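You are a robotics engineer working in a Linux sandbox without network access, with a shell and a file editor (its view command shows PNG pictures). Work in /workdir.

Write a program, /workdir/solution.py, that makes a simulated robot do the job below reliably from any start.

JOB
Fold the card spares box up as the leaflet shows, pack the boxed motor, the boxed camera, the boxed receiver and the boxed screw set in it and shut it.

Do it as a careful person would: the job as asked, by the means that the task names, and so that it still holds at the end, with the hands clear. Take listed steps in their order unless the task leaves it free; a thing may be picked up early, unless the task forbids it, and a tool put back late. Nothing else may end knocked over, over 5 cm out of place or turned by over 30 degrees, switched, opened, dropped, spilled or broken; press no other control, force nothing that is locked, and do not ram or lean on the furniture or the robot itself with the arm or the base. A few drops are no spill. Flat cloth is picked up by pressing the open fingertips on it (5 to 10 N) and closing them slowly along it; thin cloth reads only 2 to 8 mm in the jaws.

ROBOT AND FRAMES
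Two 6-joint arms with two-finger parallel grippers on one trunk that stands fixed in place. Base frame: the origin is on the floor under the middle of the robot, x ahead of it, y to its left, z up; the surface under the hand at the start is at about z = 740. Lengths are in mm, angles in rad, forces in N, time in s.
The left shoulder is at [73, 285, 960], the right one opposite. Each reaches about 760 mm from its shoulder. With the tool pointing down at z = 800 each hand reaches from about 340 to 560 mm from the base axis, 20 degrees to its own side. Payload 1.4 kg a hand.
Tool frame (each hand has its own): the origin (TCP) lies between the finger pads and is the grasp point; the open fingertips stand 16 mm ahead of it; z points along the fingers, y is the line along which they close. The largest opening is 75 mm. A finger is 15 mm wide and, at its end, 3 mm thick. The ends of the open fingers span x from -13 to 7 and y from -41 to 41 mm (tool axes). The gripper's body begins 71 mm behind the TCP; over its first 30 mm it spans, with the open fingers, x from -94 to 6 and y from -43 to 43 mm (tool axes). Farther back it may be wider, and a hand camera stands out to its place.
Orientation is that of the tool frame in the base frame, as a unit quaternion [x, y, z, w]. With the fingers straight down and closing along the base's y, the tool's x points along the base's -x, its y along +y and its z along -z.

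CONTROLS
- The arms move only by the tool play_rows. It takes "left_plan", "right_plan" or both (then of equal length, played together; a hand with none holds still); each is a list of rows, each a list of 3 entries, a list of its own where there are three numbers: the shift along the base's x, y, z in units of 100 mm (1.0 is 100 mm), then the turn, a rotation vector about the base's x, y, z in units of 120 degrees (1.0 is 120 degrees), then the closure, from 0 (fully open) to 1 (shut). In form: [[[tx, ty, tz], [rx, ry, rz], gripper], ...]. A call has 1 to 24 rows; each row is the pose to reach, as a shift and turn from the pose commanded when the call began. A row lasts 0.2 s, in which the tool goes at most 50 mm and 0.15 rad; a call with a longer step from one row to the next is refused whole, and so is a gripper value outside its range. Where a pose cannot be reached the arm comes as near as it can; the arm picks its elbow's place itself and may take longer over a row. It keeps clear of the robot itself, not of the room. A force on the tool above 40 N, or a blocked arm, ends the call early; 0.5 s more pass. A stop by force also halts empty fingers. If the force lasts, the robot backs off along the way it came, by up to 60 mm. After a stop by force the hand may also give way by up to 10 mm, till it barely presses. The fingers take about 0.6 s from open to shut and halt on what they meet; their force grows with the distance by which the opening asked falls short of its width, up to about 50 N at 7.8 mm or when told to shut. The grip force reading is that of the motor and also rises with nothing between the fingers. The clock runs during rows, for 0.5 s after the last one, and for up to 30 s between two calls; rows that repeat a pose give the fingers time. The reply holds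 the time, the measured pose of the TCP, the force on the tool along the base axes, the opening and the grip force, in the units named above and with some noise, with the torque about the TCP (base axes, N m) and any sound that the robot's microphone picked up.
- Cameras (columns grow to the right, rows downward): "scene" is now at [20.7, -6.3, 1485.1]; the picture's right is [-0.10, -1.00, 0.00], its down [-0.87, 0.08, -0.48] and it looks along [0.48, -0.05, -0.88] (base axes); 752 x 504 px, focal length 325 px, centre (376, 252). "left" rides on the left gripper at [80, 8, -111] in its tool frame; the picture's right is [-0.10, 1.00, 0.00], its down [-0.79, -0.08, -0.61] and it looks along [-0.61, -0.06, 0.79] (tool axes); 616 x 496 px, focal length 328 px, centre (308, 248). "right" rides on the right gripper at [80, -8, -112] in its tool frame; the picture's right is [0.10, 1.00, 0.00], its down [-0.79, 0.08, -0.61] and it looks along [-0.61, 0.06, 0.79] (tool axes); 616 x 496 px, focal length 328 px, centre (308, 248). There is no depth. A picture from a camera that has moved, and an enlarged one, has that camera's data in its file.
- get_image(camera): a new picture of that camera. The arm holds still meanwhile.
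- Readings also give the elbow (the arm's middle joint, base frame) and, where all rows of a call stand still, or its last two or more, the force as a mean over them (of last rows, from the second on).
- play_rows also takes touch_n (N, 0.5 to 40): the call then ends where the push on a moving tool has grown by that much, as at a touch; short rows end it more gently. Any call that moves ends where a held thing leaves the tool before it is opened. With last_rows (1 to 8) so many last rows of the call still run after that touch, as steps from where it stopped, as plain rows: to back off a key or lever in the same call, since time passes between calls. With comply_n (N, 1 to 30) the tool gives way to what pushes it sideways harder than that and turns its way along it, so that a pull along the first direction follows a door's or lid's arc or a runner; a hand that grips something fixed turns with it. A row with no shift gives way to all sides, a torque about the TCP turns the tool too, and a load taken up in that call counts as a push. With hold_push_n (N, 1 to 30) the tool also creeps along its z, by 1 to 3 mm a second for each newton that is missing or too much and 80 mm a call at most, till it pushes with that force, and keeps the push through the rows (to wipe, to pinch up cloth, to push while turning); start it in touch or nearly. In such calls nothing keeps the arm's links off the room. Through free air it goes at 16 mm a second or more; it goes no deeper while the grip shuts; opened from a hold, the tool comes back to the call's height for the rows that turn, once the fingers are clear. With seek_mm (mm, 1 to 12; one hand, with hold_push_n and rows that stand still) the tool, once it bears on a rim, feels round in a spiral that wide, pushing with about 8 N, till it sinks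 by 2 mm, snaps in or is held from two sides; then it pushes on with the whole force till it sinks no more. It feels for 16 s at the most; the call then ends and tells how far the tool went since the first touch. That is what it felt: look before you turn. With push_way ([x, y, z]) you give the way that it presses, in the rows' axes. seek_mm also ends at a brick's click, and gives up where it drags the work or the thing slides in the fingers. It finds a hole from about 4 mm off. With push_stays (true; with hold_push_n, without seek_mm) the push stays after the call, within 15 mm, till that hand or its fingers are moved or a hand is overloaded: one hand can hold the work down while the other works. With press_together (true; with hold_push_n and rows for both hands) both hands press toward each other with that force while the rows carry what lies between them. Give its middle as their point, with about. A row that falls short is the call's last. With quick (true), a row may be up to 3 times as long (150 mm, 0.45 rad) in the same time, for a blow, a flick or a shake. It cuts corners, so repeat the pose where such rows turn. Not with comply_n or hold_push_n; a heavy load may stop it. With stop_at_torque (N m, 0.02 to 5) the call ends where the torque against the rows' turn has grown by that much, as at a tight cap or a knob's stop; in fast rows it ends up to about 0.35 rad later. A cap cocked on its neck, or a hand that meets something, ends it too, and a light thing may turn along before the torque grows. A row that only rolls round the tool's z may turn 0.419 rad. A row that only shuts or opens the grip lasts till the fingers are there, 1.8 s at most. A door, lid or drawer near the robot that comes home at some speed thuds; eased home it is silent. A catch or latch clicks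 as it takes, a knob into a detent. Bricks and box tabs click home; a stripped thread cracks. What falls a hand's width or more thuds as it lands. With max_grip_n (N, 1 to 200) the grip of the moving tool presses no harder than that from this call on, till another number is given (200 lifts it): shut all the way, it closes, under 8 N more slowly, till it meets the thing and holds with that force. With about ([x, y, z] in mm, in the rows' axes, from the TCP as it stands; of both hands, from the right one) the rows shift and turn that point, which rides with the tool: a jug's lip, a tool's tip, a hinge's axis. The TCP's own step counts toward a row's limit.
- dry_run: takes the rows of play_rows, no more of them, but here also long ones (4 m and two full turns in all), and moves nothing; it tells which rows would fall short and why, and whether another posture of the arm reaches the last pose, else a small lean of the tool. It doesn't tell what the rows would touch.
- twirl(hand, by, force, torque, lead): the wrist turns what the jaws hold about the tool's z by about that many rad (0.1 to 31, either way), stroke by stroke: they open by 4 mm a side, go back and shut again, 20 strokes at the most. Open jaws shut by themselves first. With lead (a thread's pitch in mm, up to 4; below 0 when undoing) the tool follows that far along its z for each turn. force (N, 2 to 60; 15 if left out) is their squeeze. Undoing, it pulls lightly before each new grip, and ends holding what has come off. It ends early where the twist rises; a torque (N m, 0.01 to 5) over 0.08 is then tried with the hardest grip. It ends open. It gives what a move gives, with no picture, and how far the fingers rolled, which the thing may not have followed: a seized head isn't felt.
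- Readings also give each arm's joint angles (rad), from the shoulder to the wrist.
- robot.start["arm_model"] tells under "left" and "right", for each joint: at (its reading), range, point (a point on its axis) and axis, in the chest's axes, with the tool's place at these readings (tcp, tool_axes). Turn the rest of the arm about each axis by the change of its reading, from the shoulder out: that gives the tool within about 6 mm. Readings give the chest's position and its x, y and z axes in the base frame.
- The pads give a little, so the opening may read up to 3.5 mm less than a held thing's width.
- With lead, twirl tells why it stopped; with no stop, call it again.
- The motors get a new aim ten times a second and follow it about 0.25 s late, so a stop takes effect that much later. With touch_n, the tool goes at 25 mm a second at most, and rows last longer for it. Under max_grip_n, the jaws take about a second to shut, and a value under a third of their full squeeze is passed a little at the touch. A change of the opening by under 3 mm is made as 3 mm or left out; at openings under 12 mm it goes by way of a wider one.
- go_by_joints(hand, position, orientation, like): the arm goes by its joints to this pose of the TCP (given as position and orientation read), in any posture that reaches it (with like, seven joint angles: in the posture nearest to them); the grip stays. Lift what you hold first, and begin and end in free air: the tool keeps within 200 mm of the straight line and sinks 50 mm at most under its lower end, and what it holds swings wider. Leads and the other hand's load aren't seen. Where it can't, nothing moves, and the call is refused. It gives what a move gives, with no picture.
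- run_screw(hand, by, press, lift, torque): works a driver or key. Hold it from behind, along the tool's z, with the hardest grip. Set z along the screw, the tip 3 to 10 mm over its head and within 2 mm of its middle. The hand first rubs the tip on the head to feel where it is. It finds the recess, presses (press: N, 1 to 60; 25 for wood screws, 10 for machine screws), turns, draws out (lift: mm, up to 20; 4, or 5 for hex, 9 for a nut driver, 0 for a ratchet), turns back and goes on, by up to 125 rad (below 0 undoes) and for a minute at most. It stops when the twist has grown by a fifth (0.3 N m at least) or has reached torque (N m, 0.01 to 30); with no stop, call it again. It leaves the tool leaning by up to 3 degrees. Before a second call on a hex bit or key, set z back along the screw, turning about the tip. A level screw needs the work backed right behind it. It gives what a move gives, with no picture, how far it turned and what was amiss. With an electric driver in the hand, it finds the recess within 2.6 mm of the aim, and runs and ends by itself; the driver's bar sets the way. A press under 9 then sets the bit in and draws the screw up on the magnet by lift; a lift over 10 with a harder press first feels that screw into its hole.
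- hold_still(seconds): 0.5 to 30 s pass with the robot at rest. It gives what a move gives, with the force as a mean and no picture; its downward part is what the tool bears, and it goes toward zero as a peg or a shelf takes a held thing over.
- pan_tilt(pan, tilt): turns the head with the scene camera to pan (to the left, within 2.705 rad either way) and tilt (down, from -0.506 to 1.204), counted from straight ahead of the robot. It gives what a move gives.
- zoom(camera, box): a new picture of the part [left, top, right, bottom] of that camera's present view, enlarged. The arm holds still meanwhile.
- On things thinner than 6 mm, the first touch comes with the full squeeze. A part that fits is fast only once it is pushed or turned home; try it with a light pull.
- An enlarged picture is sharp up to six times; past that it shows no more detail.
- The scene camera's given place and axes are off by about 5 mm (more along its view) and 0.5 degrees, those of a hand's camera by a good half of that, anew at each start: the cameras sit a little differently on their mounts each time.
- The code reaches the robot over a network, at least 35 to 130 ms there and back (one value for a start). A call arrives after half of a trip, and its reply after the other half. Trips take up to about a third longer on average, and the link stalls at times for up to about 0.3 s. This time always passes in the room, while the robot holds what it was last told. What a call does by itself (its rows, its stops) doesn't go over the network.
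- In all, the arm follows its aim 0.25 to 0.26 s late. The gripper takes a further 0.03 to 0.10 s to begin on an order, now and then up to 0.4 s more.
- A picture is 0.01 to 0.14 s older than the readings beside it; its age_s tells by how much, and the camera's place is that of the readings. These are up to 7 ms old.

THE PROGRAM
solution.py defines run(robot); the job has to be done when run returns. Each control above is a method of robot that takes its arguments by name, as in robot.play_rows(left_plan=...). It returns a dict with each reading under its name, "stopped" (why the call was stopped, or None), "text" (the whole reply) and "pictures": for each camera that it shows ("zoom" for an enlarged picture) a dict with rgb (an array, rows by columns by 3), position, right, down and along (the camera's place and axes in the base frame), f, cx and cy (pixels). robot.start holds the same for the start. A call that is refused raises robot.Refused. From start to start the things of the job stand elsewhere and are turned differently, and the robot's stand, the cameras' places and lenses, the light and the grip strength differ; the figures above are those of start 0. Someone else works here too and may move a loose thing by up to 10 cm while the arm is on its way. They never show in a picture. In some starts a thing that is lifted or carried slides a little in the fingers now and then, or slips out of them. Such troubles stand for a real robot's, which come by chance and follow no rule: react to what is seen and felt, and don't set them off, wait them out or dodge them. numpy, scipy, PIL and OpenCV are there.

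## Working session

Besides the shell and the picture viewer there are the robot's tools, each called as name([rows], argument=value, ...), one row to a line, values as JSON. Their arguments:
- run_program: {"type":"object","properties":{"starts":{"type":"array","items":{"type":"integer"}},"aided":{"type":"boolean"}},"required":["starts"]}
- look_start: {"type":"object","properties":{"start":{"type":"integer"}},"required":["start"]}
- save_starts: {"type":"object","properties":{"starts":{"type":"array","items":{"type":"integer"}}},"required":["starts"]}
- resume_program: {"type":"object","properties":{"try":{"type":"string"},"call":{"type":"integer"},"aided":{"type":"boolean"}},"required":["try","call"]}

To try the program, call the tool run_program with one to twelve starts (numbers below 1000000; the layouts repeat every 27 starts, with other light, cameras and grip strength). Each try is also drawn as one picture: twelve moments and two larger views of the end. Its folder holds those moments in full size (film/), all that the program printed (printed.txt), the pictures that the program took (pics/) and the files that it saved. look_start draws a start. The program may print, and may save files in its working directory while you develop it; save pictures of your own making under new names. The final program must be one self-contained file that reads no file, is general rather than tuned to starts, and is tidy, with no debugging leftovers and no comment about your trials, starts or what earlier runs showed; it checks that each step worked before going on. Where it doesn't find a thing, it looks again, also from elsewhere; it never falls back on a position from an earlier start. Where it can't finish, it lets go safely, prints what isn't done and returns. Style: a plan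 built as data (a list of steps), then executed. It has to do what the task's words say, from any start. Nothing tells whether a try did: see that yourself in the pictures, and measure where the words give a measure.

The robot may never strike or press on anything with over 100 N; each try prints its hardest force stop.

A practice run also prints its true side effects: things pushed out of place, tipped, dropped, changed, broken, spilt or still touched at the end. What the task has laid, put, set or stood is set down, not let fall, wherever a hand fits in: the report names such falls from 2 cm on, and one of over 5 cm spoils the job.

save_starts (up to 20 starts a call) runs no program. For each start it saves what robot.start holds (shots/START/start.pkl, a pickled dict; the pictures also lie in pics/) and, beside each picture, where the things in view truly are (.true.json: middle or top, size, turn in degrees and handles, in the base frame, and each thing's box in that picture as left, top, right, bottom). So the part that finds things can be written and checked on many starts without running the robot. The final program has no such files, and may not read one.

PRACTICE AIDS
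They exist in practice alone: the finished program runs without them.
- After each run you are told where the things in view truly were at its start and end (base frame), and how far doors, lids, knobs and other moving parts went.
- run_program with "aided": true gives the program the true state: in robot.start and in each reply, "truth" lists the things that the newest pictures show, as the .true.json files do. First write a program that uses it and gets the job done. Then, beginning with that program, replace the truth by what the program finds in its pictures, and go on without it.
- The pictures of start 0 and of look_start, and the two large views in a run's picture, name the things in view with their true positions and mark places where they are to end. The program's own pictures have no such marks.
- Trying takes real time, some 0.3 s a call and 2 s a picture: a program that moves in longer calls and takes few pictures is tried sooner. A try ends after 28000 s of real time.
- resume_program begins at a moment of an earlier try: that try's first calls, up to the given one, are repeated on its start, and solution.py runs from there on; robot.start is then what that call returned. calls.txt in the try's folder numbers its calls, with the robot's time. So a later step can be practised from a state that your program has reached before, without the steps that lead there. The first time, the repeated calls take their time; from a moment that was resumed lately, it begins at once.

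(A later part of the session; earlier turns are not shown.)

```bash
cd /workdir && ls && ls src dev keep && wc -l src/*
```

```text
dev
keep
pics
runs
shots
solution.py
src
start0
dev:
a1.py
a2.py
a3.py
a4.py
a5.py
a6.py
b.sh
cal.pkl
dbg.py
ds.py
e1.py
e2.py
e3.py
e4.py
errors.pkl
go
kin.py
lib.py
m.py
mk.sh
o
off.py
oo
p.py
plan.py
scan.py
smoke.py
util.py
x.py

keep:
044_start1
048_start1
054
055
50_fold_052.py
src_048

src:
10_math.py
20_arm.py
25_box.py
30_vision.py
40_calib.py
50_fold.py
55_lid.py
70_plan.py
   66 src/10_math.py
  268 src/20_arm.py
   80 src/25_box.py
  158 src/30_vision.py
   94 src/40_calib.py
  374 src/50_fold.py
  280 src/55_lid.py
  105 src/70_plan.py
 1425 total
# NOTES (dev only)
Leaflet: 1 flat, 2 sides up, 3 four ears in, 4 front wall up, 5 roll inner wall over (tabs in slots), 6 back wall+lid up, 7 wings+tuck in, 8 lid shut (wings inside sides, tuck inside front wall).
Box frame: u front->back (angle = yaw+90deg), v left, origin base middle. table z=740, card ~2.6-3 thick, hinge z~741.4
 hinges: sides v=+-96.5 (to 142, u +-73.5); front u=-76.5; walltop u=-121.7; inner u=-128.6 (to -172.5, tabs to -175.3 at v 37..70; half w 94.3->91.3)
 ears hinge u=+-73.2, v 100.2..140.5; front to u=-132.6 (chamfer -112.5/130.5), back to 126 (chamfer 107/131)
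 back u=76.5 (half w 97.3); lid hinge u=122.7; tuck hinge u=265.3 (half 87.3 -> 76 at 303); wings hinge v=91.5, to 129.8 (u 169..245)
 slots u -73..-68.3, v 35..72
Layouts: box x 328..478, y 50..204, yaw -64..-121; tray 200x200x10 (floor z 744) ~280 to the right of box. motor 44x44x30 black, camera 52x38x28 orange, receiver 54x34x20 blue, screws 48x34x22 green. orange cloth behind tray, leaflet behind the blank, white bin at left.
truth lists only 16 things. run_program output is long (~2k tokens/start). dev/util.py: load/proj/rect helpers.
Kinematics exact (dev/lib.py fk/ik): base (60,+-300), shoulder +20 at z960, upper 264, forearm (245,60), wrist 74, tool z166.3 x44.
Dev: dev/mk.sh exp.py concatenates dev/lib.py + experiment into solution.py
Gripper: wedge fingers, straight edge on camera side (+x), flare to -x and outward y; camera = 22mm cube on a stalk. dev/m.py RUN|last cols width [names] -> pics/m.png montage. pics/ numbering != call numbers (match by order).
get_image replies hold no readings. 3 starts x (110 calls, 53 pics) = 3 min.
CALIB (dev/a1.py PnP on blank outline OUT in dev/util.py (good to 0.2mm; wing curve needs +1.5), dev/a2.py): true arm = wrist joint offsets (up to 7 deg) + base offset (up to 35mm, ~1deg) + wrist gravity flex 0.55deg/Nm + cam mount(2mm,.2deg); residual 0.7mm rms (backlash ~0.3deg). Scene cam error up to 18mm at table. Tracking lag (stiction) +-8..14mm.
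Joint dead band (lag by direction): j0 .4deg, j1 1.7, j2 .9, wrist .9 -> feedforward in joint space. force reading is NOT useful to recover cmd.
Real code in parts: src/10_math.py 20_arm.py 30_vision.py ... ; dev/b.sh EXP builds solution.py = src/* + dev/dbg.py + EXP
src 10..40 work: find_blank + calibrate (8 views/hand, 37 calls), feedforward tracking 1-2mm; settle() overshoots (not needed so far).
Experiments: def experiment(rig, st); dbg() -> out.txt (dev/o prints); mark(rig,tag,**extra) saves state; dev/b.sh EXP RUN TAG embeds state for resume_program. SPY.show() prints truth angles after a picture. 006_start1 call 37 = 'cal'.
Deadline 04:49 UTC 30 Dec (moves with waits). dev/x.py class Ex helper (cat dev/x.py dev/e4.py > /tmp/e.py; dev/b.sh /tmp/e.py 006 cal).
PHYSICS: flap lifted by friction with UPRIGHT finger (tilt 0 or -10), pressed 10mm beyond edge (~4N); tilt>=8deg outward rides over. Tip on card reads w=3.6, on table 0.7. Hold-down cmd w=-12 gives 8N. Wrist is soft (~0.5N/mm). White tub at left: left forearm hits it at 65deg outward tilt.
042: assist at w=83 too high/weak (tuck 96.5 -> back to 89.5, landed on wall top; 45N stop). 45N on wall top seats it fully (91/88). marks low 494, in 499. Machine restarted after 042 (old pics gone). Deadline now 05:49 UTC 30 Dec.
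043: passive shoehorn (R tip inside wall, lean 24) gets tuck(90) in (sticks a while), lid 92, NO click, springs open => no latch; hold must come from tuck spring (set ~55, max ~108) (+friction). Wing rear edges on ears hold B. Don't pre-bend lid crease (B must rise first). Replay of 470 calls takes ~20 min real.
PLAN C: tuck prefold only 108; close: L hook to total 148, R fingertip on tuck face r24, L moves to rear edge (r17) presses 12N, R pushes tuck to 103 + down (position feedback), R presses home, hold 20 s.
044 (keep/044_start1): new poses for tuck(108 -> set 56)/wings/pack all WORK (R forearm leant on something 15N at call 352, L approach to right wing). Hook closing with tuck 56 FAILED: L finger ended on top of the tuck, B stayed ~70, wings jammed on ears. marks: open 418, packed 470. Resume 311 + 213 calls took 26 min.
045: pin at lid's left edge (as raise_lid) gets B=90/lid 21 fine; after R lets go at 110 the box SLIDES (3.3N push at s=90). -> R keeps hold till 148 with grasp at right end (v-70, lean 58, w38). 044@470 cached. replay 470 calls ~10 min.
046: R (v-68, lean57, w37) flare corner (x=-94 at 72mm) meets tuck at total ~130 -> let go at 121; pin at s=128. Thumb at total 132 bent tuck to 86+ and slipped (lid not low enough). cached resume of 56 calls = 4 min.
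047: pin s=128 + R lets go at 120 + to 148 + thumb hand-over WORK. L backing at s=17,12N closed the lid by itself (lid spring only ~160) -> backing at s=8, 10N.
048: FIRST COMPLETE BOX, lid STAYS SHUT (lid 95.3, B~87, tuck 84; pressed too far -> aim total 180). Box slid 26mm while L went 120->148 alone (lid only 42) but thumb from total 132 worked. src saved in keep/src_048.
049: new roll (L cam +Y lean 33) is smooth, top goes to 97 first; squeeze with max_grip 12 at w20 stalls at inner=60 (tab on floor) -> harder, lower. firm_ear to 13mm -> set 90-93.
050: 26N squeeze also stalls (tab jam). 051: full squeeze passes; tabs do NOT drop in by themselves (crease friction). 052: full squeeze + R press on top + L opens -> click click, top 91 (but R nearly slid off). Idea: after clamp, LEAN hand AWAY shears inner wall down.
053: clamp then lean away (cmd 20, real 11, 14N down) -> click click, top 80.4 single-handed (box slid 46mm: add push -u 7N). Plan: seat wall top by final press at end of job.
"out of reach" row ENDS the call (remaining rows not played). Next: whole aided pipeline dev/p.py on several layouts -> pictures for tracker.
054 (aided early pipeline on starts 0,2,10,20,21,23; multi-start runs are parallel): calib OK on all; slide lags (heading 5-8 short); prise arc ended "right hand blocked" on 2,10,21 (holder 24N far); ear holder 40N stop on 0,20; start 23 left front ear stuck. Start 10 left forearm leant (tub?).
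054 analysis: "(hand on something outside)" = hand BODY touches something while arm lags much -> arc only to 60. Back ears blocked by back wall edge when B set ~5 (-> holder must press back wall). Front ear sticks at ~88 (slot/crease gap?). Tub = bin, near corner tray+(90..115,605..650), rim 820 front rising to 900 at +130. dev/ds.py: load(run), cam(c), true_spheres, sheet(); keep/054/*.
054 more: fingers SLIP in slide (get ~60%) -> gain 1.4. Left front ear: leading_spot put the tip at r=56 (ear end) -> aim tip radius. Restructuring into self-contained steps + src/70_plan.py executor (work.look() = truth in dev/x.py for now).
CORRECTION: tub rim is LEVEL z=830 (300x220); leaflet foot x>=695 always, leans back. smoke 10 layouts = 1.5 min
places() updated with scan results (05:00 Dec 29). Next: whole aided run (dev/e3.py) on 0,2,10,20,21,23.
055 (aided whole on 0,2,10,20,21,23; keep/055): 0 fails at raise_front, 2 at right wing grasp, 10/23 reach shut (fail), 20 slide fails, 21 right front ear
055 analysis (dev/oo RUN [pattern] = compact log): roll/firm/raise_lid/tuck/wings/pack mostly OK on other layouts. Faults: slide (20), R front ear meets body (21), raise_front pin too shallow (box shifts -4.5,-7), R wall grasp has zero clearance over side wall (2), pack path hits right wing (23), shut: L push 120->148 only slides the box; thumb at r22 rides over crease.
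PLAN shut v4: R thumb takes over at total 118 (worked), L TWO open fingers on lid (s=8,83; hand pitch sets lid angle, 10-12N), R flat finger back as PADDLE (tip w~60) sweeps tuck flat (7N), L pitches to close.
```

```bash
cd /workdir && cat src/10_math.py src/20_arm.py src/25_box.py
```

```text
import re
from collections import namedtuple

import cv2
import numpy as np
from scipy.ndimage import map_coordinates
from scipy.optimize import least_squares
from scipy.spatial.transform import Rotation

# ---------------------------------------------------------------- geometry

X, Y, Z = np.eye(3)
rad, deg = np.radians, np.degrees
TABLE = 740.0


class Failed(Exception):
    """A step could not be done."""


class Stopped(Failed):
    """The robot ended a move early."""


def vec(*values):
    return np.array(values, float)


def norm(v):
    return float(np.linalg.norm(v))


def unit(v):
    return np.asarray(v, float) / max(norm(v), 1e-9)


def expm(v):
    return cv2.Rodrigues(np.asarray(v, float))[0]


def logm(R):
    return Rotation.from_matrix(R).as_rotvec()


def rx(a):
    return expm(X * a)


def ry(a):
    return expm(Y * a)


def rz(a):
    return expm(Z * a)


def frame(z, x):
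    """Tool orientation with the fingers along z and the camera side toward x."""
    z = unit(z)
    x = unit(np.asarray(x, float) - z * np.dot(x, z))
    return np.column_stack([x, np.cross(z, x), z])


DOWN = frame(-Z, -X)


# ---------------------------------------------------------------- arms

HANDS = ("left", "right")
SIDE = {"left": 1.0, "right": -1.0}
OTHER = {"left": "right", "right": "left"}
JOINT_LOW = vec(-2.583, -1.536, 0.42, -1.536, 0.035, -2.059)
JOINT_HIGH = vec(3.019, 2.059, 3.054, 1.536, 3.107, 2.059)
TOOL_AT_ZERO = np.array([[0.0, 0, 1], [0, 1, 0], [-1, 0, 0]])
WRIST_TO_TCP = vec(44, 0, 166.3)
TCP_TO_TIP = vec(0, 0, 16)
FULL_OPENING = 75.0
JOINT_GIVE = 1e-3 / vec(80, 80, 80, 12, 12, 10)
WRIST_FLEX = vec(0, 0, 0, 0.11, 0.11, 0)
NO_PUSH = np.zeros(3)


def chain(hand, q):
    """TCP position and orientation, and each joint's point and axis."""
    s = -SIDE[hand]
    base = vec(60, 300 * SIDE[hand], 960)
    R0 = rz(s * q[0])
    R1 = R0 @ ry(q[1])
    R2 = R1 @ ry(q[2] - np.pi / 2)
    R3 = R2 @ ry(q[3])
    R4 = R3 @ rz(-s * (q[4] - np.pi / 2))
    R = R4 @ rx(s * q[5]) @ TOOL_AT_ZERO
    shoulder = base + 20 * R0[:, 0]
    elbow = shoulder + 264 * R1[:, 2]
    forearm = elbow + R2 @ vec(245, 0, 60)
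    wrist = forearm + 74 * R3[:, 0]
    points = np.array([base, shoulder, elbow, forearm, wrist, wrist])
    axes = np.array([s * Z, R0[:, 1], R0[:, 1], R0[:, 1], -s * R3[:, 2], s * R4[:, 0]])
    return wrist + R @ WRIST_TO_TCP, R, points, axes


def inverse(hand, p, R):
    """Joint angles for a TCP pose; beyond reach the elbow comes out straight."""
    s = -SIDE[hand]
    w = p - R @ WRIST_TO_TCP - vec(60, 300 * SIDE[hand], 960)
    yaw = np.arctan2(w[1], w[0])
    M = rz(-yaw) @ R @ TOOL_AT_ZERO.T
    pitch, swing = np.arctan2(-M[2, 0], M[0, 0]), np.arcsin(np.clip(M[1, 0], -1, 1))
    M = rz(-swing) @ ry(-pitch) @ M
    out, up = np.hypot(w[0], w[1]) - 20 - 74 * np.cos(pitch), w[2] + 74 * np.sin(pitch)
    a, b, d = 264.0, np.hypot(245, 60), np.hypot(out, up)
    q1 = np.arctan2(out, up) - np.arccos(np.clip((a * a + d * d - b * b) / (2 * a * d), -1, 1))
    q2 = np.pi - np.arccos(np.clip((a * a + b * b - d * d) / (2 * a * b), -1, 1)) + np.arctan2(60, 245)
    return vec(s * yaw, q1, q2, pitch - q1 - q2 + np.pi / 2, np.pi / 2 - s * swing,
               s * np.arctan2(M[2, 1], M[1, 1]))


def slack(q):
    """How far the nearest joint is from its end, in rad."""
    return float(np.minimum(q - JOINT_LOW, JOINT_HIGH - q).min())


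class Arm:
    """One arm: where its fingertips truly are, and how its joints trail their aim.

    error holds joint offsets (6), base turn (3) and shift (3), camera turn (3)
    and shift (3), and the wrist's droop under its own weight.
    """

    ERROR_MEAN = np.r_[np.zeros(18), rad(0.55)]
    ERROR_SPREAD = np.r_[rad([0.2, 0.5, 0.6, 5, 3, 3]), rad([0.7, 0.7, 1.0]), 25, 15, 6,
                         rad([0.3] * 3), 2.5, 2.5, 3, rad(0.15)]

    def __init__(self, hand, start):
        self.hand = hand
        self.base = vec(60, 300 * SIDE[hand], 900)
        self.error = self.ERROR_MEAN.copy()
        self.read(start)
        p, R = chain(hand, self.q)[:2]
        self.aim = (p, R)
        self.goal, self.strained, self.push = self.q.copy(), self.q.copy(), NO_PUSH
        self.opening = float(start[hand + "_width"])
        self.way, self.astray = np.zeros(6), False
        self.band = rad([0.35, 1.6, 0.85, 0.9, 0.9, 0.9])
        self.bias = np.zeros(6)
        lens = Camera.of(start["pictures"][hand])
        self.mount = (R.T @ (lens.p - p), R.T @ lens.R)

    def read(self, reply):
        q = np.delete(np.array(reply[self.hand + "_joint angles"], float), 2)
        p, _, points, axes = chain(self.hand, q)
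        jacobian = np.cross(axes, p - points).T
        miss = np.array(reply[self.hand + "_position"]) - p
        self.q = q + jacobian.T @ np.linalg.solve(jacobian @ jacobian.T + 1e4 * np.eye(3), miss)
        self.width, self.grip = float(reply[self.hand + "_width"]), float(reply[self.hand + "_finger_force"])
        self.force = np.array(reply[self.hand + "_force"], float)

    def offsets(self, q, error):
        _, R, points, axes = chain(self.hand, q)
        hand_mass = points[4] + 59 * R[:, 2]
        link_mass = (points[3] + points[4]) / 2
        droop = np.zeros(6)
        droop[3] = np.cross(hand_mass - points[3] + 0.45 * (link_mass - points[3]), -Z) @ axes[3]
        droop[4] = np.cross(hand_mass - points[4], -Z) @ axes[4]
        return error[:6] + error[18] * 0.00981 * droop

    def pose(self, q=None, error=None):
        """True pose of the point midway between the fingertips."""
        q = self.q + WRIST_FLEX * (self.q - self.strained) if q is None else q
        error = self.error if error is None else error
        p, R = chain(self.hand, q + self.offsets(q, error))[:2]
        lean = expm(error[6:9])
        return self.base + lean @ (p + R @ TCP_TO_TIP - self.base) + error[9:12], lean @ R

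    def joints(self, tip, R):
        """Joint readings at which the fingertips truly have this pose."""
        lean = expm(self.error[6:9]).T
        p = self.base + lean @ (tip - R @ TCP_TO_TIP - self.error[9:12] - self.base)
        q = inverse(self.hand, p, lean @ R)
        return q - self.offsets(q, self.error)

    def lens(self, q=None, error=None):
        """True pose of the hand camera."""
        error = self.error if error is None else error
        tip, R = self.pose(q, error)
        return tip + R @ (self.mount[0] + error[15:18] - TCP_TO_TIP), R @ expm(error[12:15]) @ self.mount[1]

    def lead(self, q, push):
        """The aim that draws the joints to q against their friction, the fingertips pushing with that force."""
        self.goal, self.push = q, push
        p, R, points, axes = chain(self.hand, q)
        q = q + JOINT_GIVE * (1 + WRIST_FLEX) * (np.cross(axes, p + R @ TCP_TO_TIP - points) @ push)
        self.way = np.clip(self.way + (q - self.strained) / rad(0.12), -1, 1)
        self.strained = q
        aim = np.clip(q + self.way * self.band + self.bias, JOINT_LOW - 0.05 * np.eye(6)[2] + 0.02, JOINT_HIGH - 0.02)
        return chain(self.hand, aim)[:2]

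    def row(self, p, R, opening):
        """The row that takes the aim to this pose."""
        return [((p - self.aim[0]) / 100).tolist(), (logm(R @ self.aim[1].T) / rad(120)).tolist(),
                float(np.clip(1 - opening / FULL_OPENING, 0, 1))]

    def halt(self):
        """A call was stopped, and the robot has taken the measured pose for its aim."""
        self.aim, self.way, self.push = chain(self.hand, self.q)[:2], np.zeros(6), NO_PUSH
        self.goal = self.strained = self.q.copy()
        self.astray = True

    def learn(self):
        """After a move through free air, adapt to what each joint fell short by."""
        short = np.clip(self.goal - self.q, -rad(1), rad(1)) * (np.abs(self.way) > 0.99)
        self.band = np.clip(self.band + 0.2 * short * self.way, rad(0.1), rad(2.5))
        self.bias += 0.15 * short


class Rig:
    """Both arms and the cameras, in true coordinates."""

    def __init__(self, robot):
        self.robot = robot
        self.arm = {hand: Arm(hand, robot.start) for hand in HANDS}
        self.scene = Camera.of(robot.start["pictures"]["scene"])
        self.heard = []

    def note(self, reply):
        for arm in self.arm.values():
            arm.read(reply)
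        self.heard += re.findall(r"\w+", reply.get("heard") or "")
        return reply

    def send(self, rows, **options):
        """Play rows of (joint angles, opening, push) for one or both hands."""
        aims = {hand: [(*self.arm[hand].lead(q, push), opening, push) for q, opening, push in rows[hand]]
                for hand in rows}
        last = {hand: (*self.arm[hand].aim, self.arm[hand].opening, NO_PUSH) for hand in rows}
        aims = subdivide(last, aims, 49.0, 0.148)
        played, total, misses = 0, len(next(iter(aims.values()))), 0
        while played < total:
            count = min(24, total - played)
            plans = {hand + "_plan": [self.arm[hand].row(*aim[:3]) for aim in aims[hand][played:played + count]]
                     for hand in rows}
            reply = self.note(self.robot.play_rows(**plans, **options))
            short = re.search(r"(\w+) hand out of reach.*?row (\d+)", reply["text"])
            played += int(short.group(2)) if short else count
            for hand in rows:
                *self.arm[hand].aim, self.arm[hand].opening = aims[hand][played - 1][:3]
            if short:
                self.arm[short.group(1)].astray, misses = True, misses + 1
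            if reply["stopped"] or misses > 8:
                for arm in self.arm.values():
                    arm.halt()
                raise Stopped(reply["stopped"] or "a pose was out of reach")

    def wait(self, seconds):
        self.note(self.robot.hold_still(seconds=seconds))

    def recover_aim(self, hand):
        """Rows count from the robot's aim; where that is in doubt, set it outright."""
        arm = self.arm[hand]
        try:
            self.note(self.robot.go_by_joints(hand=hand, position=arm.aim[0].tolist(), like=np.insert(arm.q, 2, 0).tolist(),
                                              orientation=Rotation.from_matrix(arm.aim[1]).as_quat().tolist()))
            arm.astray = False
        except self.robot.Refused:
            pass

    def goal(self, hand):
        arm = self.arm[hand]
        return (*arm.pose(arm.goal), arm.opening, arm.push)

    def move(self, paths, speed=150.0, rest=0, **options):
        """Lead the fingertips through (point, orientation, opening, push); None keeps the value before."""
        dense = subdivide({hand: self.goal(hand) for hand in paths}, paths, speed * 0.2, min(0.11, speed / 500))
        rows = {hand: [(self.arm[hand].joints(p, R), *more) for p, R, *more in dense[hand]] for hand in paths}
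        self.send({hand: r + r[-1:] * rest for hand, r in rows.items()}, **options)

    def travel(self, goals, speed=200.0):
        """Go straight to poses in free air, turning each wrist the way its joints allow."""
        paths = {}
        for hand, (p, R, opening, *_) in goals.items():
            arm = self.arm[hand]
            p0, q0, q1 = self.goal(hand)[0], arm.goal, arm.joints(p, R)
            paths[hand] = [(p0 + t * (p - p0), arm.pose(q0 + t * (q1 - q0))[1], opening)
                           for t in (0.2, 0.4, 0.6, 0.8, 0.94, 0.985, 1)]
        self.move(paths, speed)
        for hand, (p, *_) in goals.items():
            if not self.arm[hand].astray:
                self.arm[hand].learn()
            elif p[2] > TABLE + 150:
                self.recover_aim(hand)

    def make_up(self, hand, most):
        """The push that should take the fingertips the rest of the way to their goal; at most so much more."""
        arm = self.arm[hand]
        p, R, points, axes = chain(hand, arm.goal)
        levers = np.cross(axes, p + R @ TCP_TO_TIP - points)
        more = 0.7 * np.linalg.solve(levers.T @ (JOINT_GIVE[:, None] * levers), self.goal(hand)[0] - arm.pose()[0])
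        return arm.push + more * min(1.0, most / max(norm(more), 1e-9))

    def look(self, hand):
        """A picture of a hand camera, with that camera's true pose."""
        picture = self.robot.get_image(camera=hand)["pictures"][hand]
        return Camera.of(picture).placed(*self.arm[hand].lens())

    def overview(self, points):
        """An enlarged picture of the scene camera that holds these points."""
        height, width = self.scene.rgb.shape[:2]
        pixels = self.scene.project(np.asarray(points, float))
        size = vec(width, height)
        half = size * min(0.5, max(np.max(np.ptp(pixels, axis=0) / size) / 2, 1 / 12))
        middle = np.clip((pixels.min(0) + pixels.max(0)) / 2, half, size - half)
        box = [int(round(v)) for v in np.r_[middle - half, middle + half]]
        picture = self.robot.zoom(camera="scene", box=box)["pictures"]["zoom"]
        return Camera.of(picture).placed(self.scene.p, self.scene.R)


def subdivide(start, paths, shift, turn):
    """Fill in equally long lists of poses so that no step exceeds shift and turn."""
    dense = {hand: [] for hand in paths}
    for poses in zip(*paths.values()):
        end = {hand: tuple(old if new is None else new for new, old in zip((*pose, NO_PUSH), start[hand]))
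               for hand, pose in zip(paths, poses)}
        steps = {hand: (end[hand][0] - start[hand][0], logm(end[hand][1] @ start[hand][1].T),
                        end[hand][3] - start[hand][3]) for hand in paths}
        count = max(1, *(int(np.ceil(max(norm(d) / shift, norm(w) / turn, norm(f) / shift)))
                         for d, w, f in steps.values()))
        for hand, (d, w, f) in steps.items():
            p, R, opening, push = start[hand]
            dense[hand] += [(p + t * d, expm(t * w) @ R, opening + t * (end[hand][2] - opening), push + t * f)
                            for t in np.arange(1, count + 1) / count]
        start = end
    return dense




# ---------------------------------------------------------------- the box
# Box coordinates: u from the front wall toward the lid, v to the left, w up from the table.

CARD = 3.0
HINGE_LEVEL = 1.5


def both_halves(half):
    return half + [(u, -v) for u, v in half[::-1]]


# Panel: (panel that it hangs on, middle of its crease, way out from the crease, outline when flat).
PANELS = {
    "base": (None, (0, 0), (1, 0), both_halves([(76.5, 96.5), (-76.5, 96.5)])),
    "front wall": ("base", (-76.5, 0), (-1, 0), both_halves([(-76.5, 98.3), (-121.7, 98.3)])),
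    "wall top": ("front wall", (-121.7, 0), (-1, 0), both_halves([(-121.7, 94.4), (-128.6, 94.4)])),
    "inner wall": ("wall top", (-128.6, 0), (-1, 0), both_halves(
        [(-128.6, 94.1), (-172.4, 91.4), (-172.4, 71), (-175.4, 69.5), (-175.4, 37.5), (-172.4, 36)])),
    "back wall": ("base", (76.5, 0), (1, 0), both_halves([(122.7, 97.2), (76.5, 97.2)])),
    "lid": ("back wall", (122.7, 0), (1, 0), both_halves([(265.3, 93.2), (122.7, 93.2)])),
    "tuck": ("lid", (265.3, 0), (1, 0), both_halves([(303, 76.3), (265.3, 87.6)])),
}
for _hand, _s in SIDE.items():
    for _name, _parent, (_u, _v), (_du, _dv), _outline in [
        ("side", "base", (0, 96.5), (0, 1), [(73.3, 96.5), (73.3, 142.1), (-73.3, 142.1), (-73.3, 96.5)]),
        ("front ear", _hand + " side", (-73.3, 120), (-1, 0),
         [(-73.3, 100.2), (-73.3, 140.3), (-112.5, 140.3), (-132.7, 130.3), (-132.7, 100.2)]),
        ("back ear", _hand + " side", (73.3, 120), (1, 0),
         [(126.2, 100.2), (126.2, 130.3), (106.5, 140.3), (73.3, 140.3), (73.3, 100.2)]),
        ("wing", "lid", (207, 91.5), (0, 1), [(260, 91.5), (245, 129.8), (169.3, 129.8), (152, 120.8), (139, 111),
                                             (130, 100), (127.5, 91.5)]),
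    ]:
        PANELS[_hand + " " + _name] = (_parent, (_u, _s * _v), (_du, _s * _dv),
                                      [(u, _s * v) for u, v in _outline][::int(_s)])


class Box:
    """Where the box lies, and by how many degrees each crease is folded."""

    def __init__(self, middle, heading, folds=None, pitch=0.0):
        self.middle, self.heading, self.pitch = np.array(middle, float), heading, pitch
        self.folds = dict(folds or dict.fromkeys(PANELS, 0.0))
        self.R = rz(heading)

    def folded(self, panel, angle):
        return Box(self.middle, self.heading, {**self.folds, panel: angle}, self.pitch)

    def moved(self, middle, heading):
        return Box(middle, heading, self.folds, self.pitch)

    def pitched(self, angle):
        """The box tipped forward over the foot of its front wall."""
        return Box(self.middle, self.heading, self.folds, angle)

    def placing(self, panel):
        """Turn and shift that take a panel's flat coordinates to where it is."""
        parent, crease, out, _ = PANELS[panel]
        if parent is None:
            R, foot = self.R @ ry(-rad(self.pitch)), vec(-78, 0, 0)
            return R, vec(*self.middle, TABLE) + self.R @ foot - R @ foot
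        R, p = self.placing(parent)
        turn, pivot = expm(np.cross(vec(*out, 0), Z) * rad(self.folds[panel])), vec(*crease, HINGE_LEVEL)
        return R @ turn, p + R @ (pivot - turn @ pivot)

    def at(self, u, v, w, panel="base"):
        R, p = self.placing(panel)
        return p + R @ vec(u, v, w)

    def crease(self, panel):
        """A panel's own frame: its crease's middle, the way out, the crease's axis, and its inner face's normal."""
        R, p = self.placing(panel)
        out = vec(*PANELS[panel][2], 0)
        return p + R @ vec(*PANELS[panel][1], HINGE_LEVEL), R @ out, R @ np.cross(out, Z), R[:, 2]

    def pinch(self, panel, along, radius, skew, side):
        """Pose of fingers that hold a panel by its faces; skew leans the hand along the crease."""
        middle, out, axis, _ = self.crease(panel)
        return middle + along * axis + radius * out, frame(-np.cos(rad(skew)) * out - np.sin(rad(skew)) * axis, side * axis)
```

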